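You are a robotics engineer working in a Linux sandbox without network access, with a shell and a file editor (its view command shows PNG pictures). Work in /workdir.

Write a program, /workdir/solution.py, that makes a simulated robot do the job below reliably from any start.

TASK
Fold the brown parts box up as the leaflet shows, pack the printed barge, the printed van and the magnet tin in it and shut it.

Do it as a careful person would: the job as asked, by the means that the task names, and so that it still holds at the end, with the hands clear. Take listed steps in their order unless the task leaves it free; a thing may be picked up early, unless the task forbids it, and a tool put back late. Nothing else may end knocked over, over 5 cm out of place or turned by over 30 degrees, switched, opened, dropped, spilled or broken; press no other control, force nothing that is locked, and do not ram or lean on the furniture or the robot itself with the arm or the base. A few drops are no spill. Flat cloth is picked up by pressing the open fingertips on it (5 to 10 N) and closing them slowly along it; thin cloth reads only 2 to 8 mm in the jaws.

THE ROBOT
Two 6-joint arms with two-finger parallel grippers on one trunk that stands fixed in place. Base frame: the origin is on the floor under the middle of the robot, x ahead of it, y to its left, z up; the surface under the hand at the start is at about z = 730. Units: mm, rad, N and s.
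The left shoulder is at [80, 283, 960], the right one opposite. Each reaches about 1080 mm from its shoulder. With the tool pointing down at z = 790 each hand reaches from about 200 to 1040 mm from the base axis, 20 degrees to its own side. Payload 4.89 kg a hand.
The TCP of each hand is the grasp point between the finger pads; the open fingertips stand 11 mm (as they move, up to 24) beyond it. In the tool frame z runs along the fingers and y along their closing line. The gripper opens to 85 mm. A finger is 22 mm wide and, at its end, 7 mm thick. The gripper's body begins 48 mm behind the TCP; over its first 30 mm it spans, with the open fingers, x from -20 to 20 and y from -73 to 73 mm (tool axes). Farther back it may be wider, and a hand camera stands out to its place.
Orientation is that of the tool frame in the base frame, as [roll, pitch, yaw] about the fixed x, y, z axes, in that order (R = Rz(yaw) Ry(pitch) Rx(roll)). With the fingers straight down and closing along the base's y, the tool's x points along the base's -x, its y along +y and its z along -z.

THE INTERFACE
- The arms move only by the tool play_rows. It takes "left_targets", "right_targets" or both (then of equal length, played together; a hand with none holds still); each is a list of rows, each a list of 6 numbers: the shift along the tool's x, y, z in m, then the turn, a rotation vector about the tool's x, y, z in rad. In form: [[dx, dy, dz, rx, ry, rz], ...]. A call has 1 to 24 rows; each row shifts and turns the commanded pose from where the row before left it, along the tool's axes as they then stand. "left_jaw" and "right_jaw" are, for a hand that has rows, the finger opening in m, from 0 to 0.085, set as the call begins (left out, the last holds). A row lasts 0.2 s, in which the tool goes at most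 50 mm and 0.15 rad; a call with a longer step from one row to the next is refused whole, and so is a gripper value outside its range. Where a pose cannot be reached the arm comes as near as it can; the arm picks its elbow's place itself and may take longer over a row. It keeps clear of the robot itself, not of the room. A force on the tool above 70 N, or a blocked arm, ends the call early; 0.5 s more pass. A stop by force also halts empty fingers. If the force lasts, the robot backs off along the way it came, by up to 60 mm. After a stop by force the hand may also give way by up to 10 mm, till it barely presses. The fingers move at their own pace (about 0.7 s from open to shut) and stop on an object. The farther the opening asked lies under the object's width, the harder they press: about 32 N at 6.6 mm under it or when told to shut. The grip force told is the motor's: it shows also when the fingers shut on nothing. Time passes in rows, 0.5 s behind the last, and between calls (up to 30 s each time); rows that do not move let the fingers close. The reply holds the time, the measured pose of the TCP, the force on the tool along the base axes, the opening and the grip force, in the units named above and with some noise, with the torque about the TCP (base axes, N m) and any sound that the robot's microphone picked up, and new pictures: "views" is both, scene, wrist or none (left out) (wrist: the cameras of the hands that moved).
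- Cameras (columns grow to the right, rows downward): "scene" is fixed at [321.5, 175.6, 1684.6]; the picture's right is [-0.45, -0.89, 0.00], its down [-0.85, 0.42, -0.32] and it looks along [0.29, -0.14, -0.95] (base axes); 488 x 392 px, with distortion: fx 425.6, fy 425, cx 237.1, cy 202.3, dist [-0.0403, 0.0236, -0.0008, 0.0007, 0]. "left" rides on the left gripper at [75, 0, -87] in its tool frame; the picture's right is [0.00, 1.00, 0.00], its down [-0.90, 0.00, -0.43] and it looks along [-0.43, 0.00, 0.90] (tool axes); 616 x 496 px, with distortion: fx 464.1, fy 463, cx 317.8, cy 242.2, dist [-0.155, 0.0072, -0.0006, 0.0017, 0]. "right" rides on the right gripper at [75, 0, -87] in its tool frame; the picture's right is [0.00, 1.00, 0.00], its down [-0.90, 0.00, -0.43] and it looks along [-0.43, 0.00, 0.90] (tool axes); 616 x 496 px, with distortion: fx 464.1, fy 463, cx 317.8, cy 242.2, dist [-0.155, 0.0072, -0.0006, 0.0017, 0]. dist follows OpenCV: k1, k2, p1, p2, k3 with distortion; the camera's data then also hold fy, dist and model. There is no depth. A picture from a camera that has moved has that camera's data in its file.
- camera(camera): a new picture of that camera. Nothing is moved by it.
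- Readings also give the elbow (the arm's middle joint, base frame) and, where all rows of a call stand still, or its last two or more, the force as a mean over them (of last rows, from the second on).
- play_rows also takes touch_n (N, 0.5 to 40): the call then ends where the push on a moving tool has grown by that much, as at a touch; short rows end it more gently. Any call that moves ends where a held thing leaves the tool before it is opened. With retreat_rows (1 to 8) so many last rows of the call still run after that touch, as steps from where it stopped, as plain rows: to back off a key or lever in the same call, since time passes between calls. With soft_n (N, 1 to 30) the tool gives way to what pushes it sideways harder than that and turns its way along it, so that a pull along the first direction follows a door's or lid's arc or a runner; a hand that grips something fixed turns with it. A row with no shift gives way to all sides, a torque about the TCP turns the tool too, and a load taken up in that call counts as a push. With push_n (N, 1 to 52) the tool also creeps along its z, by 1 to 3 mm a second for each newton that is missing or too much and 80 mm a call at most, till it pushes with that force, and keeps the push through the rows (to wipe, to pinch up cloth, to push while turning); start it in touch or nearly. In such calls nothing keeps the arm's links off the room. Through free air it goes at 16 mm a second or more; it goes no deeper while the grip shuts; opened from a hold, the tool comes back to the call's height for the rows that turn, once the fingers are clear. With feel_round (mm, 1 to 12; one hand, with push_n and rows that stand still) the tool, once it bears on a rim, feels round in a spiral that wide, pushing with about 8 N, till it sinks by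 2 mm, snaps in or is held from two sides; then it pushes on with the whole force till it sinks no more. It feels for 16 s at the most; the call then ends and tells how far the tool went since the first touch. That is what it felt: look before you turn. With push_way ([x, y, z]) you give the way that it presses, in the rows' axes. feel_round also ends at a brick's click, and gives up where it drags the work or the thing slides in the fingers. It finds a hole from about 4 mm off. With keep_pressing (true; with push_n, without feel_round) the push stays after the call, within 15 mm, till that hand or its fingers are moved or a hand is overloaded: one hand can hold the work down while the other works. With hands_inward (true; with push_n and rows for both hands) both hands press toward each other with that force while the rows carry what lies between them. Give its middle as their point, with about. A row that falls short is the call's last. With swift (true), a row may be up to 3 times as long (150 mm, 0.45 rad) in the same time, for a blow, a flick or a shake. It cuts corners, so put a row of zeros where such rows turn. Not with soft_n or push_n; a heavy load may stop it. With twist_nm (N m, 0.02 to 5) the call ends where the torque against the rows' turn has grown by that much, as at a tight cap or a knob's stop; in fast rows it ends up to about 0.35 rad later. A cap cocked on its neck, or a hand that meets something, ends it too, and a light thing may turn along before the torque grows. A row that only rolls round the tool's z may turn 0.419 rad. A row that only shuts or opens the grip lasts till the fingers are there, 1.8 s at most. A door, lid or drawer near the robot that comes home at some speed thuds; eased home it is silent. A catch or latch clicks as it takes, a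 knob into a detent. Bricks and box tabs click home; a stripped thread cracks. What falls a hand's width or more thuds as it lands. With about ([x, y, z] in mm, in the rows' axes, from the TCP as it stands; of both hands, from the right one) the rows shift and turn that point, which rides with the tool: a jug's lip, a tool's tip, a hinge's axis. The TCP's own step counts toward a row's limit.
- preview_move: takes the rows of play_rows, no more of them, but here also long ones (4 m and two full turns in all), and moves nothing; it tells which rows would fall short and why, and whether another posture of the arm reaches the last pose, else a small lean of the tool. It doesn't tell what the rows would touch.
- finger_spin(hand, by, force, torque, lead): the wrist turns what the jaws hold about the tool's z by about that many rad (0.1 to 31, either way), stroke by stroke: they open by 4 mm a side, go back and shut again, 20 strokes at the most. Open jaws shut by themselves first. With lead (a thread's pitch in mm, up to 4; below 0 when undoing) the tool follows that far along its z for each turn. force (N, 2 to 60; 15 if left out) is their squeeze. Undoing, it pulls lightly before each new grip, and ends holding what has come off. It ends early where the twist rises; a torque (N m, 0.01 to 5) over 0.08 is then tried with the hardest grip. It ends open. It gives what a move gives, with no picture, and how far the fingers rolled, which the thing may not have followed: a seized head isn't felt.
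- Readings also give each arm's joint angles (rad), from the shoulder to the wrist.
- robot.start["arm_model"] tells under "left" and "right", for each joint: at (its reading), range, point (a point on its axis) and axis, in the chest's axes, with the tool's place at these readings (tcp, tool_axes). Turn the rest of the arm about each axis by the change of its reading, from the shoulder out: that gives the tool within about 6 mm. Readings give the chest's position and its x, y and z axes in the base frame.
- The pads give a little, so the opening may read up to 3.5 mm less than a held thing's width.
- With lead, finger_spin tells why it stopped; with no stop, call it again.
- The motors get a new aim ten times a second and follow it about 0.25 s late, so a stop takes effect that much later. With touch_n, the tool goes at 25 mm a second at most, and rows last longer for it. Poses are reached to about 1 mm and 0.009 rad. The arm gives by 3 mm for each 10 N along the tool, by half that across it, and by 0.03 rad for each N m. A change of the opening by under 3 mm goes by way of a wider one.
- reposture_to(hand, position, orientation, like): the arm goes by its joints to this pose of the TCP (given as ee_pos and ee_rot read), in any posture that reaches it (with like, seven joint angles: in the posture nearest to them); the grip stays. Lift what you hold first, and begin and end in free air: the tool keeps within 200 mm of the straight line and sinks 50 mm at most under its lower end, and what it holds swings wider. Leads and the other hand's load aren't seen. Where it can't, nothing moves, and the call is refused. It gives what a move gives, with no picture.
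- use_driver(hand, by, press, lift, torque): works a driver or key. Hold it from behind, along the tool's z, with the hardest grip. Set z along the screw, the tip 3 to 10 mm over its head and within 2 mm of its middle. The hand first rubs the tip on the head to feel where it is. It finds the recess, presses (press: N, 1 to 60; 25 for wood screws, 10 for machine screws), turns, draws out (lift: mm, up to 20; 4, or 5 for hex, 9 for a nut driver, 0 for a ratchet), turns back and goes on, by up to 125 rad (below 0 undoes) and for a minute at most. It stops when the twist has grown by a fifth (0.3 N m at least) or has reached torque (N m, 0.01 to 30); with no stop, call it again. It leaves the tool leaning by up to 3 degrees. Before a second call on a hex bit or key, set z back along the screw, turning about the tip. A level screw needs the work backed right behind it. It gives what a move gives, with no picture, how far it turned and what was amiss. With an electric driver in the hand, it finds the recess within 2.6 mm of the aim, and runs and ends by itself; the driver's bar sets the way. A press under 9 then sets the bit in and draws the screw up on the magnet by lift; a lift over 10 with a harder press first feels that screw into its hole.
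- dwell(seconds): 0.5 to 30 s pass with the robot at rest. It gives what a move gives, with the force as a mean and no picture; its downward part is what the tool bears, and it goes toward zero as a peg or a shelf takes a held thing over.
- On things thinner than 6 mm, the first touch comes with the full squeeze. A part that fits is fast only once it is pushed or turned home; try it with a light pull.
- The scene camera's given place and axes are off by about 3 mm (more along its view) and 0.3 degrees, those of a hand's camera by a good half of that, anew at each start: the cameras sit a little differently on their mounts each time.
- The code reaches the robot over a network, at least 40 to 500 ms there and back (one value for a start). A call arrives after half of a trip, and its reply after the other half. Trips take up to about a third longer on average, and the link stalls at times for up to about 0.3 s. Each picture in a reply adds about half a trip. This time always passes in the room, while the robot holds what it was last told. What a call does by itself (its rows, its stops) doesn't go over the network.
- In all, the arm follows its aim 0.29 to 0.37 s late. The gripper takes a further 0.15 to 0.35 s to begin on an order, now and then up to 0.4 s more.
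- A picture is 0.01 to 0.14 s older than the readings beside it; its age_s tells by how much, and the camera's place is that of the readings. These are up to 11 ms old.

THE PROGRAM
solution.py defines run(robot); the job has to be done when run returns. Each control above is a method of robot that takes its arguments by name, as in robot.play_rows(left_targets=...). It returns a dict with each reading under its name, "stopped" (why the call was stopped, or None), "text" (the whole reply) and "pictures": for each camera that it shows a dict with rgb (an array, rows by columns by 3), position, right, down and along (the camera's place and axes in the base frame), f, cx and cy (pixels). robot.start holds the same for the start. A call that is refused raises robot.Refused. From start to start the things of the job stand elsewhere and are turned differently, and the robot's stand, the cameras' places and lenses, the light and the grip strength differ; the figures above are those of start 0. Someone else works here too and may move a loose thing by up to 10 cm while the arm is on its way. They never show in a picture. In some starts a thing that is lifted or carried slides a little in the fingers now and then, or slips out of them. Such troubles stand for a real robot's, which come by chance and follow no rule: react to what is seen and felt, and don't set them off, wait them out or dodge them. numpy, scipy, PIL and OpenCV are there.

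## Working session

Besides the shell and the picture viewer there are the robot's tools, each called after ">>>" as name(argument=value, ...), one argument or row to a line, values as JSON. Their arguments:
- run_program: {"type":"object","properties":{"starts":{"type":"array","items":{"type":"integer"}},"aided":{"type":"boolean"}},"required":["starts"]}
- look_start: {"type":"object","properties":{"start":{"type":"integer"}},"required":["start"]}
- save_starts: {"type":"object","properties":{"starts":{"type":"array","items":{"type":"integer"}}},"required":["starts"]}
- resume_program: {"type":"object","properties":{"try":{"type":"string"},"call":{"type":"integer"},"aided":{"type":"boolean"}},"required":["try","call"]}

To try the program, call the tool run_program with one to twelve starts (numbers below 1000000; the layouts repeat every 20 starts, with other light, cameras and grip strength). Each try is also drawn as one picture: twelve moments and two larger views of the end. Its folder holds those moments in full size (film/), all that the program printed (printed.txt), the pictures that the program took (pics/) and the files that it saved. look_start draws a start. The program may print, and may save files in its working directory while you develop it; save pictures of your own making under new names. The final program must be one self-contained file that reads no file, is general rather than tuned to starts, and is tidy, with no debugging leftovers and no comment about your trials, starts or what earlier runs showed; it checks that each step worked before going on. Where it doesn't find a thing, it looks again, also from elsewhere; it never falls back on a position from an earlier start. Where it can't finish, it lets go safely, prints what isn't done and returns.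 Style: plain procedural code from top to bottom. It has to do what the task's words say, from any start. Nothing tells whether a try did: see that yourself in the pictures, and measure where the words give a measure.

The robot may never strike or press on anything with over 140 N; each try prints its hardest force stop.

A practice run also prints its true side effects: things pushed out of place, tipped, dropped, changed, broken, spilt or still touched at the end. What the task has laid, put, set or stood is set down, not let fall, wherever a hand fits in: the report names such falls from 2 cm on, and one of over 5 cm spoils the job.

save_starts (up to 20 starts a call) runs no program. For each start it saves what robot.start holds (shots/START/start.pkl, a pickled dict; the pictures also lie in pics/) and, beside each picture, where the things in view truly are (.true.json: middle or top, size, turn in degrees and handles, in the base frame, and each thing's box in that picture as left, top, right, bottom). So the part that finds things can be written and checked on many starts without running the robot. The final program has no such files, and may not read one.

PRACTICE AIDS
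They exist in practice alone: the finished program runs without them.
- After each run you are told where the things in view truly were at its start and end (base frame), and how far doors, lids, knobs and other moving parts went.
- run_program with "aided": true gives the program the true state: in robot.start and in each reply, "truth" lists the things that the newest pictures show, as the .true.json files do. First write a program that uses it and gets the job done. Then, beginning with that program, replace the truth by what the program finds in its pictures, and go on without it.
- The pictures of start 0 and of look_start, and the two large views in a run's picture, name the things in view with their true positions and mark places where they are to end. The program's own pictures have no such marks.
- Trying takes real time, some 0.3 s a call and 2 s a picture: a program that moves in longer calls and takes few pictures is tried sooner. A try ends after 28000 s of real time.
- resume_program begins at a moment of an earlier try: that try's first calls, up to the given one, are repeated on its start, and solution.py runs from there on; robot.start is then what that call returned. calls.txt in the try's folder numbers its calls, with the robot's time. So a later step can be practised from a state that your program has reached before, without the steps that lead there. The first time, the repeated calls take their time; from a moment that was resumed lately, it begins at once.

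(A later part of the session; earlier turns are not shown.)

>>> run_program(
  starts=[160,161,163,164,166,167,169,172,173,175,178,179],
  aided=false,
)

```text
start 160: the program ran to its end; ended at 1369 s after 530 calls; force stops 0; side effects: none; picture: runs/063_start160/film.png
truly, at the start (base frame, mm): brown parts box middle [587.0, 86.0, 731.0], turned -8.0 degrees; printed barge middle [462.0, 236.0, 739.0], turned 159.0 degrees; brown parts box inside top [587.0, 88.0, 733.0], turned -8.0 degrees; printed van middle [798.0, 150.0, 739.0], turned -70.0 degrees; magnet tin middle [707.0, -139.0, 738.0], turned -70.0 degrees; brown parts box lid flap middle [621.0, 321.0, 731.0], turned to 0.0 degrees (shut 90.0, open 0.0); brown parts box lid middle [611.0, 248.0, 731.0], turned to -0.0 degrees (shut 90.0, open 0.0); parts box leaflet middle [895.0, 313.0, 863.0], turned -49.0 degrees; brown parts box left lid wing middle [519.0, 264.0, 731.0], turned to 0.0 degrees (shut 90.0, open 0.0); brown parts box right front ear middle [678.0, -15.0, 731.0], turned to -0.0 degrees (shut 90.0, open 0.0); brown parts box inner wall middle [568.0, -48.0, 731.0], turned to -0.0 degrees (shut 90.0, open 0.0); brown parts box right lid wing middle [704.0, 237.0, 731.0], turned to 0.0 degrees (shut 90.0, open 0.0); brown parts box wall top middle [571.0, -23.0, 731.0], turned to -0.0 degrees (shut 90.0, open 0.0); yellow tray middle [976.0, -262.0, 742.0], turned -45.0 degrees; brown parts box front wall middle [575.0, 3.0, 731.0], turned to -0.0 degrees (shut 90.0, open 0.0); brown parts box back wall middle [599.0, 169.0, 731.0], turned to 0.0 degrees (shut 90.0, open 0.0)
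truly, at the end (base frame, mm): brown parts box middle [601.0, -21.0, 731.0], turned 1.0 degrees; printed barge middle [561.0, -19.0, 742.0], turned 91.0 degrees; brown parts box inside top [601.0, -20.0, 733.0], turned 1.0 degrees; printed van middle [629.0, -37.0, 745.0], turned -3.0 degrees; magnet tin middle [625.0, 5.0, 741.0], turned 1.0 degrees
truly, parts that move: brown parts box lid flap turns from 90 (shut) to 0 (open) degrees: 0 at the start, 0 to 108.6 on the way, 87.1 at the end; brown parts box lid turns from 90 (shut) to 0 (open) degrees: -0 at the start, -0.2 to 92.2 on the way, 92.2 at the end; brown parts box left lid wing turns from 90 (shut) to 0 (open) degrees: 0 at the start, 0 to 165.4 on the way, 94.9 at the end; brown parts box right front ear turns from 90 (shut) to 0 (open) degrees: -0 at the start, -39.3 to 163.2 on the way, 89.6 at the end; brown parts box inner wall turns from 90 (shut) to 0 (open) degrees: -0 at the start, -0 to 137.4 on the way, 87.4 at the end; brown parts box right lid wing turns from 90 (shut) to 0 (open) degrees: 0 at the start, 0 to 168.3 on the way, 96.5 at the end; brown parts box wall top turns from 90 (shut) to 0 (open) degrees: -0 at the start, -0 to 95 on the way, 91.8 at the end; brown parts box front wall turns from 90 (shut) to 0 (open) degrees: -0 at the start, -0.2 to 90.8 on the way, 89.4 at the end
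pack: the van slipped out of the fingers
The box is folded, packed and shut.

start 161: the program ran to its end; ended at 1141 s after 442 calls; force stops 0; side effects: none; picture: runs/063_start161/film.png
truly, at the start (base frame, mm): brown parts box middle [558.0, -9.0, 731.0], turned -46.0 degrees; printed barge middle [360.0, 94.0, 739.0], turned 172.0 degrees; brown parts box inside top [559.0, -7.0, 733.0], turned -46.0 degrees; printed van middle [674.0, -198.0, 739.0], turned -97.0 degrees; magnet tin middle [844.0, -260.0, 738.0], turned -115.0 degrees; brown parts box left lid wing middle [613.0, 174.0, 731.0], turned to 0.0 degrees (shut 90.0, open 0.0); brown parts box lid middle [676.0, 105.0, 731.0], turned to -0.0 degrees (shut 90.0, open 0.0); brown parts box left back ear middle [546.0, 124.0, 731.0], turned to 0.0 degrees (shut 90.0, open 0.0); parts box leaflet middle [838.0, 245.0, 863.0], turned -44.0 degrees; brown parts box lid flap middle [729.0, 157.0, 731.0], turned to 0.0 degrees (shut 90.0, open 0.0); brown parts box back wall middle [619.0, 50.0, 731.0], turned to -0.0 degrees (shut 90.0, open 0.0); brown parts box left side middle [486.0, 66.0, 731.0], turned to 0.0 degrees (shut 90.0, open 0.0); brown parts box right lid wing middle [742.0, 39.0, 731.0], turned to 0.0 degrees (shut 90.0, open 0.0); brown parts box right back ear middle [690.0, -25.0, 731.0], turned to 0.0 degrees (shut 90.0, open 0.0); brown parts box right side middle [630.0, -83.0, 731.0], turned to 0.0 degrees (shut 90.0, open 0.0); brown parts box left front ear middle [423.0, 6.0, 731.0], turned to -0.0 degrees (shut 90.0, open 0.0)
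truly, at the end (base frame, mm): brown parts box middle [488.0, -63.0, 731.0], turned -46.0 degrees; printed barge middle [466.0, -29.0, 742.0], turned -136.0 degrees; brown parts box inside top [490.0, -62.0, 733.0], turned -46.0 degrees; printed van middle [493.0, -91.0, 742.0], turned 136.0 degrees; magnet tin middle [526.0, -60.0, 741.0], turned -46.0 degrees
truly, parts that move: brown parts box left lid wing turns from 90 (shut) to 0 (open) degrees: 0 at the start, 0 to 167.8 on the way, 96.4 at the end; brown parts box lid turns from 90 (shut) to 0 (open) degrees: -0 at the start, -0.2 to 92.3 on the way, 92.3 at the end; brown parts box left back ear turns from 90 (shut) to 0 (open) degrees: 0 at the start, -51.1 to 164.3 on the way, 89.4 at the end; brown parts box lid flap turns from 90 (shut) to 0 (open) degrees: 0 at the start, 0 to 114.2 on the way, 87.1 at the end; brown parts box back wall turns from 90 (shut) to 0 (open) degrees: -0 at the start, -0.3 to 90.6 on the way, 87.2 at the end; brown parts box left side turns from 90 (shut) to 0 (open) degrees: 0 at the start, 0 to 152.3 on the way, 90.9 at the end; brown parts box right lid wing turns from 90 (shut) to 0 (open) degrees: 0 at the start, 0 to 167.8 on the way, 96.5 at the end; brown parts box right back ear turns from 90 (shut) to 0 (open) degrees: 0 at the start, -55.6 to 164 on the way, 89.4 at the end
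The box is folded, packed and shut.

start 163: the program ran to its end; ended at 1291 s after 529 calls; force stops 0; side effects: none; picture: runs/063_start163/film.png
truly, at the start (base frame, mm): brown parts box middle [586.0, 196.0, 731.0], turned 136.0 degrees; printed barge middle [324.0, 181.0, 739.0], turned 177.0 degrees; brown parts box inside top [585.0, 195.0, 733.0], turned 136.0 degrees; printed van middle [803.0, -25.0, 739.0], turned -148.0 degrees; magnet tin middle [677.0, -3.0, 738.0], turned -104.0 degrees; brown parts box right front ear middle [571.0, 331.0, 731.0], turned to -0.0 degrees (shut 90.0, open 0.0); brown parts box right side middle [511.0, 268.0, 731.0], turned to 0.0 degrees (shut 90.0, open 0.0); brown parts box right back ear middle [453.0, 207.0, 731.0], turned to 0.0 degrees (shut 90.0, open 0.0); brown parts box front wall middle [644.0, 257.0, 731.0], turned to -0.0 degrees (shut 90.0, open 0.0); brown parts box wall top middle [662.0, 276.0, 731.0], turned to -0.0 degrees (shut 90.0, open 0.0); brown parts box inner wall middle [680.0, 295.0, 731.0], turned to 0.0 degrees (shut 90.0, open 0.0); brown parts box left lid wing middle [540.0, 11.0, 731.0], turned to 0.0 degrees (shut 90.0, open 0.0); brown parts box back wall middle [528.0, 135.0, 731.0], turned to -0.0 degrees (shut 90.0, open 0.0); brown parts box right lid wing middle [404.0, 140.0, 731.0], turned to 0.0 degrees (shut 90.0, open 0.0); parts box leaflet middle [813.0, 381.0, 863.0], turned -46.0 degrees; brown parts box lid flap middle [422.0, 24.0, 731.0], turned to 0.0 degrees (shut 90.0, open 0.0)
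truly, at the end (base frame, mm): brown parts box middle [576.0, 229.0, 731.0], turned 158.0 degrees; brown parts box inside top [575.0, 228.0, 733.0], turned 158.0 degrees
truly, parts that move: brown parts box right front ear turns from 90 (shut) to 0 (open) degrees: -0 at the start, -56.4 to 161.7 on the way, 89.6 at the end; brown parts box right side turns from 90 (shut) to 0 (open) degrees: 0 at the start, 0 to 153.8 on the way, 90.7 at the end; brown parts box right back ear turns from 90 (shut) to 0 (open) degrees: 0 at the start, -56.4 to 163.4 on the way, 89.4 at the end; brown parts box front wall turns from 90 (shut) to 0 (open) degrees: -0 at the start, -0.2 to 90.8 on the way, 89.4 at the end; brown parts box wall top turns from 90 (shut) to 0 (open) degrees: -0 at the start, -0 to 95.7 on the way, 92.3 at the end; brown parts box inner wall turns from 90 (shut) to 0 (open) degrees: 0 at the start, 0 to 136.4 on the way, 86.8 at the end; brown parts box left lid wing turns from 90 (shut) to 0 (open) degrees: 0 at the start, 0 to 167.8 on the way, 95.8 at the end; brown parts box back wall turns from 90 (shut) to 0 (open) degrees: -0 at the start, -1.3 to 90.6 on the way, 87.1 at the end
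The box is folded, packed and shut.

start 164: the program ran to its end; ended at 1254 s after 477 calls; force stops 0; side effects: none; picture: runs/063_start164/film.png
truly, at the start (base frame, mm): brown parts box middle [579.0, -155.0, 731.0], turned -36.0 degrees; printed barge middle [545.0, 154.0, 739.0], turned -21.0 degrees; brown parts box inside top [580.0, -153.0, 733.0], turned -36.0 degrees; printed van middle [738.0, -257.0, 739.0], turned -53.0 degrees; magnet tin middle [832.0, -190.0, 738.0], turned 49.0 degrees; brown parts box left lid wing middle [601.0, 34.0, 731.0], turned to 0.0 degrees (shut 90.0, open 0.0); brown parts box left back ear middle [544.0, -26.0, 731.0], turned to 0.0 degrees (shut 90.0, open 0.0); brown parts box lid middle [675.0, -23.0, 731.0], turned to -0.0 degrees (shut 90.0, open 0.0); brown parts box lid flap middle [719.0, 38.0, 731.0], turned to 0.0 degrees (shut 90.0, open 0.0); brown parts box left side middle [495.0, -94.0, 731.0], turned to 0.0 degrees (shut 90.0, open 0.0); brown parts box back wall middle [629.0, -87.0, 731.0], turned to -0.0 degrees (shut 90.0, open 0.0); brown parts box right front ear middle [612.0, -286.0, 731.0], turned to -0.0 degrees (shut 90.0, open 0.0); brown parts box right lid wing middle [752.0, -76.0, 731.0], turned to 0.0 degrees (shut 90.0, open 0.0); brown parts box left front ear middle [444.0, -164.0, 731.0], turned to -0.0 degrees (shut 90.0, open 0.0); parts box leaflet middle [892.0, 181.0, 863.0], turned -42.0 degrees; brown parts box inner wall middle [499.0, -264.0, 731.0], turned to -0.0 degrees (shut 90.0, open 0.0)
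truly, at the end (base frame, mm): brown parts box middle [590.0, -176.0, 731.0], turned -36.0 degrees; printed barge middle [563.0, -150.0, 742.0], turned -126.0 degrees; brown parts box inside top [591.0, -174.0, 733.0], turned -36.0 degrees; printed van middle [604.0, -207.0, 742.0], turned -36.0 degrees; magnet tin middle [628.0, -174.0, 741.0], turned 144.0 degrees
truly, parts that move: brown parts box left lid wing turns from 90 (shut) to 0 (open) degrees: 0 at the start, 0 to 170.1 on the way, 98 at the end; brown parts box left back ear turns from 90 (shut) to 0 (open) degrees: 0 at the start, -60 to 161.9 on the way, 89.4 at the end; brown parts box lid turns from 90 (shut) to 0 (open) degrees: -0 at the start, -0.2 to 95.2 on the way, 95.2 at the end; brown parts box lid flap turns from 90 (shut) to 0 (open) degrees: 0 at the start, 0 to 104.6 on the way, 84.4 at the end; brown parts box left side turns from 90 (shut) to 0 (open) degrees: 0 at the start, 0 to 154.9 on the way, 91 at the end; brown parts box back wall turns from 90 (shut) to 0 (open) degrees: -0 at the start, -0.3 to 90.6 on the way, 87.4 at the end; brown parts box right front ear turns from 90 (shut) to 0 (open) degrees: -0 at the start, -44.8 to 158.9 on the way, 89.6 at the end; brown parts box right lid wing turns from 90 (shut) to 0 (open) degrees: 0 at the start, 0 to 166.5 on the way, 95.7 at the end
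The box is folded, packed and shut.

start 166: the program ran to its end; ended at 1103 s after 463 calls; force stops 0; side effects: none; picture: runs/063_start166/film.png
truly, at the start (base frame, mm): brown parts box middle [600.0, -71.0, 731.0], turned -22.0 degrees; printed barge middle [479.0, 138.0, 739.0], turned 132.0 degrees; brown parts box inside top [601.0, -69.0, 733.0], turned -22.0 degrees; printed van middle [800.0, -114.0, 739.0], turned -150.0 degrees; magnet tin middle [759.0, -343.0, 738.0], turned -76.0 degrees; brown parts box inner wall middle [549.0, -196.0, 731.0], turned to 0.0 degrees (shut 90.0, open 0.0); brown parts box wall top middle [559.0, -173.0, 731.0], turned to -0.0 degrees (shut 90.0, open 0.0); brown parts box left lid wing middle [576.0, 118.0, 731.0], turned to 0.0 degrees (shut 90.0, open 0.0); brown parts box left back ear middle [536.0, 46.0, 731.0], turned to 0.0 degrees (shut 90.0, open 0.0); brown parts box front wall middle [568.0, -149.0, 731.0], turned to -0.0 degrees (shut 90.0, open 0.0); brown parts box right front ear middle [664.0, -190.0, 731.0], turned to -0.0 degrees (shut 90.0, open 0.0); brown parts box lid middle [662.0, 80.0, 731.0], turned to -0.0 degrees (shut 90.0, open 0.0); brown parts box back wall middle [632.0, 7.0, 731.0], turned to -0.0 degrees (shut 90.0, open 0.0); brown parts box left side middle [504.0, -31.0, 731.0], turned to 0.0 degrees (shut 90.0, open 0.0); brown parts box lid flap middle [690.0, 149.0, 731.0], turned to 0.0 degrees (shut 90.0, open 0.0); brown parts box left front ear middle [471.0, -112.0, 731.0], turned to -0.0 degrees (shut 90.0, open 0.0)
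truly, at the end (base frame, mm): brown parts box middle [594.0, -137.0, 731.0], turned -24.0 degrees; printed barge middle [556.0, -120.0, 742.0], turned 66.0 degrees; brown parts box inside top [595.0, -135.0, 733.0], turned -24.0 degrees; printed van middle [610.0, -160.0, 742.0], turned 155.0 degrees; magnet tin middle [628.0, -125.0, 741.0], turned -24.0 degrees
truly, parts that move: brown parts box inner wall turns from 90 (shut) to 0 (open) degrees: 0 at the start, 0 to 135.9 on the way, 87.9 at the end; brown parts box wall top turns from 90 (shut) to 0 (open) degrees: -0 at the start, -0 to 94.4 on the way, 91.2 at the end; brown parts box left lid wing turns from 90 (shut) to 0 (open) degrees: 0 at the start, 0 to 163.3 on the way, 93.4 at the end; brown parts box left back ear turns from 90 (shut) to 0 (open) degrees: 0 at the start, -44.8 to 159.9 on the way, 89.4 at the end; brown parts box front wall turns from 90 (shut) to 0 (open) degrees: -0 at the start, -0.1 to 90.8 on the way, 89.4 at the end; brown parts box right front ear turns from 90 (shut) to 0 (open) degrees: -0 at the start, -55.8 to 162.9 on the way, 89.6 at the end; brown parts box lid turns from 90 (shut) to 0 (open) degrees: -0 at the start, -0.2 to 94.6 on the way, 94.6 at the end; brown parts box back wall turns from 90 (shut) to 0 (open) degrees: -0 at the start, -0.2 to 90.6 on the way, 87.3 at the end
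The box is folded, packed and shut.

start 167: the program ran to its end; ended at 1078 s after 457 calls; force stops 0; side effects: none; picture: runs/063_start167/film.png
truly, at the start (base frame, mm): brown parts box middle [528.0, -57.0, 731.0], turned -78.0 degrees; printed barge middle [587.0, 225.0, 739.0], turned 150.0 degrees; brown parts box inside top [529.0, -57.0, 733.0], turned -78.0 degrees; printed van middle [776.0, -176.0, 739.0], turned 0.0 degrees; magnet tin middle [530.0, -258.0, 738.0], turned 81.0 degrees; brown parts box left lid wing middle [670.0, 69.0, 731.0], turned to 0.0 degrees (shut 90.0, open 0.0); brown parts box left back ear middle [588.0, 62.0, 731.0], turned to 0.0 degrees (shut 90.0, open 0.0); yellow tray middle [605.0, -475.0, 742.0], turned -90.0 degrees; brown parts box left side middle [506.0, 44.0, 731.0], turned to 0.0 degrees (shut 90.0, open 0.0); brown parts box lid middle [687.0, -23.0, 731.0], turned to -0.0 degrees (shut 90.0, open 0.0); brown parts box lid flap middle [760.0, -7.0, 731.0], turned to 0.0 degrees (shut 90.0, open 0.0); brown parts box right side middle [550.0, -159.0, 731.0], turned to 0.0 degrees (shut 90.0, open 0.0); brown parts box right back ear middle [632.0, -141.0, 731.0], turned to 0.0 degrees (shut 90.0, open 0.0); brown parts box back wall middle [610.0, -40.0, 731.0], turned to -0.0 degrees (shut 90.0, open 0.0); brown parts box right front ear middle [465.0, -177.0, 731.0], turned to -0.0 degrees (shut 90.0, open 0.0); parts box leaflet middle [954.0, 48.0, 863.0], turned -91.0 degrees
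truly, at the end (base frame, mm): brown parts box middle [533.0, -44.0, 731.0], turned -63.0 degrees; printed barge middle [516.0, -6.0, 742.0], turned -153.0 degrees; brown parts box inside top [534.0, -43.0, 733.0], turned -63.0 degrees; printed van middle [531.0, -75.0, 742.0], turned -63.0 degrees; magnet tin middle [569.0, -56.0, 741.0], turned 116.0 degrees; thumb nut middle [633.0, -639.0, 832.0], turned -90.0 degrees; yellow tray middle [605.0, -475.0, 742.0], turned -90.0 degrees
truly, parts that move: brown parts box left lid wing turns from 90 (shut) to 0 (open) degrees: 0 at the start, 0 to 166.9 on the way, 95.2 at the end; brown parts box left back ear turns from 90 (shut) to 0 (open) degrees: 0 at the start, -62.2 to 163.9 on the way, 89.4 at the end; brown parts box left side turns from 90 (shut) to 0 (open) degrees: 0 at the start, 0 to 155.6 on the way, 91.1 at the end; brown parts box lid turns from 90 (shut) to 0 (open) degrees: -0 at the start, -0.2 to 94.2 on the way, 94.2 at the end; brown parts box lid flap turns from 90 (shut) to 0 (open) degrees: 0 at the start, 0 to 108.7 on the way, 85.4 at the end; brown parts box right side turns from 90 (shut) to 0 (open) degrees: 0 at the start, 0 to 154.9 on the way, 90.6 at the end; brown parts box right back ear turns from 90 (shut) to 0 (open) degrees: 0 at the start, -59.8 to 160.7 on the way, 89.4 at the end; brown parts box back wall turns from 90 (shut) to 0 (open) degrees: -0 at the start, -0.1 to 90.6 on the way, 87.3 at the end
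The box is folded, packed and shut.

start 169: the program ran to its end; ended at 1566 s after 675 calls; force stops 1, the hardest at 70 N; side effects: none; picture: runs/063_start169/film.png
truly, at the start (base frame, mm): brown parts box middle [735.0, 117.0, 731.0], turned 123.0 degrees; printed barge middle [494.0, 232.0, 739.0], turned -1.0 degrees; brown parts box inside top [734.0, 116.0, 733.0], turned 123.0 degrees; printed van middle [736.0, -180.0, 739.0], turned 60.0 degrees; magnet tin middle [764.0, -88.0, 738.0], turned -96.0 degrees; brown parts box right side middle [678.0, 204.0, 731.0], turned to 0.0 degrees (shut 90.0, open 0.0); brown parts box right front ear middle [751.0, 251.0, 731.0], turned to -0.0 degrees (shut 90.0, open 0.0); brown parts box right back ear middle [609.0, 158.0, 731.0], turned to 0.0 degrees (shut 90.0, open 0.0); brown parts box left lid wing middle [648.0, -52.0, 731.0], turned to 0.0 degrees (shut 90.0, open 0.0); parts box leaflet middle [918.0, 310.0, 863.0], turned -45.0 degrees; brown parts box lid flap middle [536.0, -13.0, 731.0], turned to 0.0 degrees (shut 90.0, open 0.0); brown parts box left back ear middle [722.0, -16.0, 731.0], turned to 0.0 degrees (shut 90.0, open 0.0); brown parts box lid middle [599.0, 28.0, 731.0], turned to -0.0 degrees (shut 90.0, open 0.0); brown parts box right lid wing middle [545.0, 104.0, 731.0], turned to 0.0 degrees (shut 90.0, open 0.0); brown parts box front wall middle [806.0, 163.0, 731.0], turned to -0.0 degrees (shut 90.0, open 0.0); brown parts box wall top middle [828.0, 177.0, 731.0], turned to -0.0 degrees (shut 90.0, open 0.0)
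truly, at the end (base frame, mm): brown parts box middle [704.0, 132.0, 731.0], turned 134.0 degrees; brown parts box inside top [703.0, 131.0, 733.0], turned 134.0 degrees
truly, parts that move: brown parts box right side turns from 90 (shut) to 0 (open) degrees: 0 at the start, 0 to 151.2 on the way, 89 at the end; brown parts box right front ear turns from 90 (shut) to 0 (open) degrees: -0 at the start, -47 to 163 on the way, 89.6 at the end; brown parts box right back ear turns from 90 (shut) to 0 (open) degrees: 0 at the start, -47 to 159.3 on the way, 89.4 at the end; brown parts box left lid wing turns from 90 (shut) to 0 (open) degrees: 0 at the start, 0 to 167.5 on the way, 95.6 at the end; brown parts box lid flap turns from 90 (shut) to 0 (open) degrees: 0 at the start, 0 to 115 on the way, 88.9 at the end; brown parts box left back ear turns from 90 (shut) to 0 (open) degrees: 0 at the start, -27.9 to 160.7 on the way, 89.4 at the end; brown parts box lid turns from 90 (shut) to 0 (open) degrees: -0 at the start, -0.4 to 90.8 on the way, 90.8 at the end; brown parts box right lid wing turns from 90 (shut) to 0 (open) degrees: 0 at the start, 0 to 168 on the way, 96 at the end
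fold_front: stopped in row 4 (left hand): the force on the tool passed its limit at 70 N (the readings are from after the stop); the commanded pose is now the measured one
fold_front: the front wall did not stay folded
fold_front: the inner wall jams
The box is folded, packed and shut.

start 172: the program ran to its end; ended at 1563 s after 679 calls; force stops 0; side effects: order box flap is still touched; picture: runs/063_start172/film.png
truly, at the start (base frame, mm): brown parts box middle [596.0, -115.0, 731.0], turned -58.0 degrees; printed barge middle [523.0, 88.0, 739.0], turned -174.0 degrees; brown parts box inside top [597.0, -114.0, 733.0], turned -58.0 degrees; printed van middle [730.0, -356.0, 739.0], turned -114.0 degrees; magnet tin middle [819.0, -185.0, 738.0], turned 2.0 degrees; brown parts box left back ear middle [611.0, 17.0, 731.0], turned to 0.0 degrees (shut 90.0, open 0.0); brown parts box right front ear middle [578.0, -249.0, 731.0], turned to -0.0 degrees (shut 90.0, open 0.0); brown parts box left side middle [541.0, -27.0, 731.0], turned to 0.0 degrees (shut 90.0, open 0.0); brown parts box left lid wing middle [687.0, 52.0, 731.0], turned to 0.0 degrees (shut 90.0, open 0.0); brown parts box inner wall middle [481.0, -187.0, 731.0], turned to 0.0 degrees (shut 90.0, open 0.0); brown parts box right side middle [651.0, -203.0, 731.0], turned to 0.0 degrees (shut 90.0, open 0.0); brown parts box wall top middle [503.0, -174.0, 731.0], turned to -0.0 degrees (shut 90.0, open 0.0); brown parts box front wall middle [525.0, -160.0, 731.0], turned to -0.0 degrees (shut 90.0, open 0.0); brown parts box left front ear middle [467.0, -73.0, 731.0], turned to -0.0 degrees (shut 90.0, open 0.0); brown parts box back wall middle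 [667.0, -70.0, 731.0], turned to -0.0 degrees (shut 90.0, open 0.0); brown parts box lid middle [734.0, -28.0, 731.0], turned to -0.0 degrees (shut 90.0, open 0.0)
truly, at the end (base frame, mm): brown parts box middle [518.0, -203.0, 731.0], turned -41.0 degrees; printed barge middle [489.0, -170.0, 742.0], turned 49.0 degrees; brown parts box inside top [519.0, -202.0, 733.0], turned -41.0 degrees; printed van middle [528.0, -232.0, 742.0], turned 140.0 degrees; magnet tin middle [555.0, -201.0, 741.0], turned -40.0 degrees; brown parts box lid flap middle [554.0, -162.0, 894.0], turned to 48.5 degrees (shut 90.0, open 0.0); brown parts box lid middle [568.0, -146.0, 828.0], turned to 34.5 degrees (shut 90.0, open 0.0); brown parts box left lid wing middle [500.0, -109.0, 828.0], turned to 96.0 degrees (shut 90.0, open 0.0); brown parts box right lid wing middle [614.0, -207.0, 828.0], turned to 97.4 degrees (shut 90.0, open 0.0); brown parts box left side middle [456.0, -150.0, 754.0], turned to 89.5 degrees (shut 90.0, open 0.0); brown parts box back wall middle [566.0, -149.0, 751.0], turned to 62.0 degrees (shut 90.0, open 0.0); brown parts box left back ear middle [515.0, -122.0, 754.0], turned to 87.5 degrees (shut 90.0, open 0.0); parts box leaflet middle [868.0, 148.0, 863.0], turned -46.0 degrees
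truly, parts that move: brown parts box left back ear turns from 90 (shut) to 0 (open) degrees: 0 at the start, -59.5 to 159 on the way, 87.5 at the end; brown parts box right front ear turns from 90 (shut) to 0 (open) degrees: -0 at the start, -44 to 163.6 on the way, 89.6 at the end; brown parts box left side turns from 90 (shut) to 0 (open) degrees: 0 at the start, 0 to 154.8 on the way, 89.5 at the end; brown parts box left lid wing turns from 90 (shut) to 0 (open) degrees: 0 at the start, 0 to 168.3 on the way, 96 at the end; brown parts box inner wall turns from 90 (shut) to 0 (open) degrees: 0 at the start, 0 to 108.7 on the way, 87.4 at the end; brown parts box right side turns from 90 (shut) to 0 (open) degrees: 0 at the start, 0 to 150.4 on the way, 89.5 at the end; brown parts box wall top turns from 90 (shut) to 0 (open) degrees: -0 at the start, -0 to 94 on the way, 91.7 at the end; brown parts box front wall turns from 90 (shut) to 0 (open) degrees: -0 at the start, -0.1 to 90.6 on the way, 89.4 at the end
shut_lid: stopped in row 4 (left hand): the arm was blocked (arm near the other arm); the commanded pose is now the measured one
shut_lid: stopped in row 2 (left hand): the arm was blocked (arm near the other arm); the commanded pose is now the measured one
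shut_lid: stopped in row 2 (left hand): the arm was blocked (arm near the other arm); the commanded pose is now the measured one
shut_lid: stopped in row 2 (left hand): the arm was blocked (arm near the other arm); the commanded pose is now the measured one
shut_lid: stopped in row 3 (left hand): the arm was blocked (arm near the other arm); the commanded pose is now the measured one
shut_lid: stopped in row 3 (left hand): the arm was blocked (arm near the other arm); the commanded pose is now the measured one
Not done: shut the lid, take the hands away

start 173: the program ran to its end; ended at 1345 s after 499 calls; force stops 0; side effects: none; picture: runs/063_start173/film.png
truly, at the start (base frame, mm): brown parts box middle [403.0, 25.0, 731.0], turned -79.0 degrees; printed barge middle [413.0, 232.0, 739.0], turned -52.0 degrees; brown parts box inside top [404.0, 25.0, 733.0], turned -79.0 degrees; printed van middle [350.0, -232.0, 739.0], turned -60.0 degrees; magnet tin middle [505.0, -167.0, 738.0], turned -91.0 degrees; brown parts box right back ear middle [504.0, -62.0, 731.0], turned to 0.0 degrees (shut 90.0, open 0.0); brown parts box right side middle [422.0, -78.0, 731.0], turned to 0.0 degrees (shut 90.0, open 0.0); brown parts box left lid wing middle [548.0, 148.0, 731.0], turned to 0.0 degrees (shut 90.0, open 0.0); brown parts box right lid wing middle [583.0, -36.0, 731.0], turned to 0.0 degrees (shut 90.0, open 0.0); brown parts box left back ear middle [465.0, 142.0, 731.0], turned to 0.0 degrees (shut 90.0, open 0.0); yellow tray middle [455.0, -425.0, 742.0], turned -90.0 degrees; brown parts box right front ear middle [337.0, -94.0, 731.0], turned to -0.0 degrees (shut 90.0, open 0.0); brown parts box lid middle [563.0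, 55.0, 731.0], turned to -0.0 degrees (shut 90.0, open 0.0); brown parts box left side middle [383.0, 127.0, 731.0], turned to 0.0 degrees (shut 90.0, open 0.0); brown parts box lid flap middle [636.0, 69.0, 731.0], turned to 0.0 degrees (shut 90.0, open 0.0); brown parts box back wall middle [485.0, 40.0, 731.0], turned to -0.0 degrees (shut 90.0, open 0.0)
truly, at the end (base frame, mm): brown parts box middle [361.0, 7.0, 731.0], turned -66.0 degrees; brown parts box inside top [363.0, 8.0, 733.0], turned -66.0 degrees; thumb nut middle [483.0, -589.0, 832.0], turned -90.0 degrees; yellow tray middle [455.0, -425.0, 742.0], turned -90.0 degrees; vat frame middle [483.0, -675.0, 809.0], turned -90.0 degrees; new film middle [473.0, -675.0, 800.0], turned -90.0 degrees; thumb nut middle [483.0, -761.0, 832.0], turned -90.0 degrees; small printer middle [505.0, -675.0, 837.0], turned -90.0 degrees
truly, parts that move: brown parts box right back ear turns from 90 (shut) to 0 (open) degrees: 0 at the start, -58.6 to 158.9 on the way, 89.4 at the end; brown parts box right side turns from 90 (shut) to 0 (open) degrees: 0 at the start, 0 to 154.5 on the way, 90.8 at the end; brown parts box left lid wing turns from 90 (shut) to 0 (open) degrees: 0 at the start, -0.1 to 169.5 on the way, 97.7 at the end; brown parts box right lid wing turns from 90 (shut) to 0 (open) degrees: 0 at the start, 0 to 169 on the way, 97.3 at the end; brown parts box left back ear turns from 90 (shut) to 0 (open) degrees: 0 at the start, -61.4 to 163.4 on the way, 89.4 at the end; brown parts box right front ear turns from 90 (shut) to 0 (open) degrees: -0 at the start, -58.6 to 161.9 on the way, 89.6 at the end; brown parts box lid turns from 90 (shut) to 0 (open) degrees: -0 at the start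, -0.2 to 92.5 on the way, 92.5 at the end; brown parts box left side turns from 90 (shut) to 0 (open) degrees: 0 at the start, 0 to 155.3 on the way, 91.5 at the end
The box is folded, packed and shut.

start 175: the program ran to its end; ended at 1853 s after 682 calls; force stops 0; side effects: none; picture: runs/063_start175/film.png
truly, at the start (base frame, mm): brown parts box middle [337.0, -354.0, 731.0], turned -52.0 degrees; printed barge middle [416.0, -125.0, 739.0], turned -141.0 degrees; brown parts box inside top [339.0, -353.0, 733.0], turned -52.0 degrees; printed van middle [516.0, -637.0, 739.0], turned -128.0 degrees; magnet tin middle [344.0, -623.0, 738.0], turned -78.0 degrees; yellow tray middle [405.0, -825.0, 742.0], turned -90.0 degrees; thumb nut middle [433.0, -989.0, 832.0], turned -90.0 degrees; brown parts box lid flap middle [525.0, -207.0, 731.0], turned to 0.0 degrees (shut 90.0, open 0.0); brown parts box left lid wing middle [411.0, -178.0, 731.0], turned to 0.0 degrees (shut 90.0, open 0.0); vat frame middle [433.0, -1075.0, 809.0], turned -90.0 degrees; new film middle [423.0, -1075.0, 800.0], turned -90.0 degrees; brown parts box lid middle [466.0, -253.0, 731.0], turned to -0.0 degrees (shut 90.0, open 0.0); brown parts box right front ear middle [333.0, -489.0, 731.0], turned to -0.0 degrees (shut 90.0, open 0.0); small printer middle [455.0, -1075.0, 837.0], turned -90.0 degrees; brown parts box left back ear middle [339.0, -220.0, 731.0], turned to 0.0 degrees (shut 90.0, open 0.0); brown parts box right lid wing middle [526.0, -325.0, 731.0], turned to 0.0 degrees (shut 90.0, open 0.0)
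truly, at the end (base frame, mm): brown parts box middle [372.0, -452.0, 731.0], turned -40.0 degrees; printed barge middle [340.0, -417.0, 742.0], turned -125.0 degrees; brown parts box inside top [373.0, -451.0, 733.0], turned -40.0 degrees; printed van middle [386.0, -481.0, 742.0], turned -41.0 degrees; magnet tin middle [411.0, -451.0, 741.0], turned -40.0 degrees; brown parts box wall top middle [334.0, -497.0, 776.0], turned to 93.0 degrees (shut 90.0, open 0.0); brown parts box front wall middle [332.0, -499.0, 754.0], turned to 89.4 degrees (shut 90.0, open 0.0); brown parts box inner wall middle [337.0, -494.0, 754.0], turned to 86.1 degrees (shut 90.0, open 0.0); brown parts box right side middle [434.0, -504.0, 754.0], turned to 91.0 degrees (shut 90.0, open 0.0); brown parts box left side middle [310.0, -400.0, 754.0], turned to 90.7 degrees (shut 90.0, open 0.0); brown parts box right back ear middle [453.0, -442.0, 753.0], turned to 87.0 degrees (shut 90.0, open 0.0); brown parts box left back ear middle [368.0, -371.0, 754.0], turned to 87.4 degrees (shut 90.0, open 0.0); brown parts box lid flap middle [445.0, -365.0, 886.0], turned to 41.2 degrees (shut 90.0, open 0.0); brown parts box right lid wing middle [490.0, -429.0, 822.0], turned to 96.8 degrees (shut 90.0, open 0.0); brown parts box left lid wing middle [375.0, -332.0, 822.0], turned to 96.5 degrees (shut 90.0, open 0.0); brown parts box lid middle [442.0, -369.0, 815.0], turned to 37.6 degrees (shut 90.0, open 0.0)
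truly, parts that move: brown parts box lid flap turns from 90 (shut) to 0 (open) degrees: 0 at the start, 0 to 94.3 on the way, 41.2 at the end; brown parts box left lid wing turns from 90 (shut) to 0 (open) degrees: 0 at the start, 0 to 168.3 on the way, 96.5 at the end; brown parts box lid turns from 90 (shut) to 0 (open) degrees: -0 at the start, -0.3 to 85.9 on the way, 37.6 at the end; brown parts box right front ear turns from 90 (shut) to 0 (open) degrees: -0 at the start, -48 to 167.4 on the way, 89.6 at the end; brown parts box left back ear turns from 90 (shut) to 0 (open) degrees: 0 at the start, -52.8 to 163.1 on the way, 87.4 at the end; brown parts box right lid wing turns from 90 (shut) to 0 (open) degrees: 0 at the start, 0 to 168.7 on the way, 96.8 at the end; brown parts box wall top turns from 90 (shut) to 0 (open) degrees: -0 at the start, -0 to 93.5 on the way, 93 at the end; brown parts box front wall turns from 90 (shut) to 0 (open) degrees: -0 at the start, -0.3 to 90.8 on the way, 89.4 at the end
fold_side: the fingers missed the barge
shut_lid: the left hand has no free way
shut_lid: the left hand has no free way
shut_lid: the left hand has no free way
shut_lid: the left hand has no free way
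shut_lid: the lid did not stay shut
shut_lid: the left hand cannot look there
Not done: shut the lid, take the hands away

start 178: the program ran to its end; ended at 1214 s after 511 calls; force stops 0; side effects: none; picture: runs/063_start178/film.png
truly, at the start (base frame, mm): brown parts box middle [600.0, 47.0, 731.0], turned 127.0 degrees; printed barge middle [402.0, 156.0, 739.0], turned -113.0 degrees; brown parts box inside top [599.0, 46.0, 733.0], turned 127.0 degrees; printed van middle [821.0, 76.0, 739.0], turned 130.0 degrees; magnet tin middle [940.0, 43.0, 738.0], turned -134.0 degrees; parts box leaflet middle [886.0, 314.0, 863.0], turned -45.0 degrees; brown parts box left back ear middle [595.0, -86.0, 731.0], turned to 0.0 degrees (shut 90.0, open 0.0); brown parts box left lid wing middle [523.0, -127.0, 731.0], turned to 0.0 degrees (shut 90.0, open 0.0); brown parts box left side middle [662.0, -36.0, 731.0], turned to -0.0 degrees (shut 90.0, open 0.0); brown parts box right front ear middle [607.0, 183.0, 731.0], turned to -0.0 degrees (shut 90.0, open 0.0); brown parts box left front ear middle [732.0, 16.0, 731.0], turned to -0.0 degrees (shut 90.0, open 0.0); brown parts box back wall middle [532.0, -3.0, 731.0], turned to -0.0 degrees (shut 90.0, open 0.0); brown parts box lid middle [469.0, -50.0, 731.0], turned to -0.0 degrees (shut 90.0, open 0.0); brown parts box lid flap middle [409.0, -95.0, 731.0], turned to -0.0 degrees (shut 90.0, open 0.0); brown parts box inner wall middle [709.0, 129.0, 731.0], turned to 0.0 degrees (shut 90.0, open 0.0); brown parts box wall top middle [688.0, 113.0, 731.0], turned to -0.0 degrees (shut 90.0, open 0.0)
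truly, at the end (base frame, mm): brown parts box middle [703.0, 109.0, 731.0], turned 153.0 degrees; brown parts box inside top [702.0, 108.0, 733.0], turned 153.0 degrees
truly, parts that move: brown parts box left back ear turns from 90 (shut) to 0 (open) degrees: 0 at the start, -66.8 to 160.9 on the way, 89.4 at the end; brown parts box left lid wing turns from 90 (shut) to 0 (open) degrees: 0 at the start, 0 to 170 on the way, 97.2 at the end; brown parts box left side turns from 90 (shut) to 0 (open) degrees: -0 at the start, -0 to 157.1 on the way, 90.4 at the end; brown parts box right front ear turns from 90 (shut) to 0 (open) degrees: -0 at the start, -61.9 to 161.7 on the way, 89.6 at the end; brown parts box left front ear turns from 90 (shut) to 0 (open) degrees: -0 at the start, -66.9 to 162.2 on the way, 89.6 at the end; brown parts box back wall turns from 90 (shut) to 0 (open) degrees: -0 at the start, -0.6 to 90.6 on the way, 87.3 at the end; brown parts box lid turns from 90 (shut) to 0 (open) degrees: -0 at the start, -0.2 to 94.3 on the way, 94.3 at the end; brown parts box lid flap turns from 90 (shut) to 0 (open) degrees: -0 at the start, -0 to 108.5 on the way, 85.3 at the end
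pack: the tin slipped out of the fingers
The box is folded, packed and shut.

start 179: the program ran to its end; ended at 1347 s after 505 calls; force stops 0; side effects: none; picture: runs/063_start179/film.png
truly, at the start (base frame, mm): brown parts box middle [726.0, 23.0, 731.0], turned 53.0 degrees; printed barge middle [433.0, 63.0, 739.0], turned -16.0 degrees; brown parts box inside top [725.0, 24.0, 733.0], turned 53.0 degrees; printed van middle [821.0, -201.0, 739.0], turned -77.0 degrees; magnet tin middle [701.0, -188.0, 738.0], turned 65.0 degrees; parts box leaflet middle [880.0, 278.0, 863.0], turned -42.0 degrees; brown parts box right lid wing middle [649.0, 197.0, 731.0], turned to 0.0 degrees (shut 90.0, open 0.0); brown parts box right back ear middle [721.0, 157.0, 731.0], turned to 0.0 degrees (shut 90.0, open 0.0); brown parts box lid middle [595.0, 120.0, 731.0], turned to -0.0 degrees (shut 90.0, open 0.0); brown parts box lid flap middle [535.0, 165.0, 731.0], turned to 0.0 degrees (shut 90.0, open 0.0); brown parts box left front ear middle [734.0, -112.0, 731.0], turned to -0.0 degrees (shut 90.0, open 0.0); brown parts box back wall middle [659.0, 73.0, 731.0], turned to -0.0 degrees (shut 90.0, open 0.0); brown parts box right side middle [788.0, 107.0, 731.0], turned to 0.0 degrees (shut 90.0, open 0.0); brown parts box left side middle [664.0, -60.0, 731.0], turned to 0.0 degrees (shut 90.0, open 0.0); brown parts box left lid wing middle [537.0, 47.0, 731.0], turned to 0.0 degrees (shut 90.0, open 0.0); brown parts box inner wall middle [835.0, -58.0, 731.0], turned to 0.0 degrees (shut 90.0, open 0.0)
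truly, at the end (base frame, mm): brown parts box middle [683.0, 26.0, 731.0], turned 50.0 degrees; brown parts box inside top [682.0, 27.0, 733.0], turned 50.0 degrees
truly, parts that move: brown parts box right lid wing turns from 90 (shut) to 0 (open) degrees: 0 at the start, 0 to 168.3 on the way, 96.8 at the end; brown parts box right back ear turns from 90 (shut) to 0 (open) degrees: 0 at the start, -59 to 164.9 on the way, 89.4 at the end; brown parts box lid turns from 90 (shut) to 0 (open) degrees: -0 at the start, -0.2 to 93.1 on the way, 93.1 at the end; brown parts box lid flap turns from 90 (shut) to 0 (open) degrees: 0 at the start, 0 to 114 on the way, 86.4 at the end; brown parts box left front ear turns from 90 (shut) to 0 (open) degrees: -0 at the start, -56.2 to 159.3 on the way, 89.6 at the end; brown parts box back wall turns from 90 (shut) to 0 (open) degrees: -0 at the start, -0.7 to 90.6 on the way, 87.2 at the end; brown parts box right side turns from 90 (shut) to 0 (open) degrees: 0 at the start, 0 to 154.7 on the way, 91.3 at the end; brown parts box left side turns from 90 (shut) to 0 (open) degrees: 0 at the start, 0 to 153.8 on the way, 91.1 at the end
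The box is folded, packed and shut.
```

```bash
cd /workdir; head -c 600 runs/063_start172/calls.txt; echo; grep -n "blocked" runs/063_start172/calls.txt | cut -c1-300; n=$(grep -n "blocked" runs/063_start172/calls.txt | head -1 | cut -d: -f1); sed -n "$((n-16)),$((n+4))p" runs/063_start172/calls.txt | cut -c1-260; ls runs/063_start172 runs/063_start172/pics | tail -50 | tr '\n' ' '
```

```text
1 1.5 s play_rows
2 1.6 s preview_move
3 5.7 s play_rows
4 7.2 s play_rows
5 7.3 s preview_move
6 10.4 s play_rows
7 10.4 s camera
8 10.9 s preview_move
9 15.6 s play_rows
10 15.7 s camera
11 17.4 s preview_move
12 22.9 s play_rows
13 25.8 s play_rows
14 25.9 s camera
15 27.8 s preview_move
16 33.2 s play_rows
17 36.3 s play_rows
18 36.5 s preview_move
19 42.0 s play_rows
20 44.1 s play_rows
21 44.1 s camera
22 46.5 s preview_move
23 52.0 s play_rows
24 54.1 s play_rows
25 54.2 s camera
26 58.5 s preview_move
27 63.1 s play_rows
28 67.6 s play_rows
29 70.1 s play_rows
30 72.0 s play_rows
31 72
395_right.json 395_right.png 404_left.json 404_left.png 432_right.json 432_right.png 435_right.json 435_right.png 452_right.json 452_right.png 457_left.json 457_left.png 474_right.json 474_right.png 477_right.json 477_right.png 490_right.json 490_right.png 502_right.json 502_right.png 526_scene.json 526_scene.png 529_right.json 529_right.png 548_right.json 548_right.png 570_scene.json 570_scene.png 573_right.json 573_right.png 592_right.json 592_right.png 614_scene.json 614_scene.png 617_right.json 617_right.png 636_right.json 636_right.png 657_scene.json 657_scene.png 660_right.json 660_right.png 679_right.json 679_right.png 701_scene.json 701_scene.png 704_right.json 704_right.png 724_right.json 724_right.png sed: invalid option -- '1'
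Usage: sed [OPTION]... {script-only-if-no-other-script} [input-file]...

  -n, --quiet, --silent
                 suppress automatic printing of pattern space
      --debug
                 annotate program execution
  -e script, --expression=script
                 add the script to the commands to be executed
  -f script-file, --file=script-file
                 add the contents of script-file to the commands to be executed
  --follow-symlinks
                 follow symlinks when processing in place
  -i[SUFFIX], --in-place[=SUFFIX]
                 edit files in place (makes backup if SUFFIX supplied)
  -l N, --line-length=N
                 specify the desired line-wrap length for the 'l' command
  --posix
                 disable all GNU extensions.
  -E, -r, --regexp-extended
                 use extended regular expressions in the script
                 (for portability use POSIX -E).
  -s, --separate
                 consider files as separate rather than as a single,
                 continuous long stream.
      --sandbox
                 operate in sandbox mode (disable e/r/w commands).
  -u, --unbuffered
                 load minimal amounts of data from the input files and flush
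                 the output buffers more often
  -z, --null-data
                 separate lines by NUL characters
      --help     display this help and exit
      --version  output version information and exit

If no -e, --expression, -f, or --file option is given, then the first
non-option argument is taken as the sed script to interpret.  All
remaining arguments are names of input files; if no input files are
specified, then the standard input is read.

GNU sed home page: <https://www.gnu.org/software/sed/>.
General help using GNU software: <https://www.gnu.org/gethelp/>.
```

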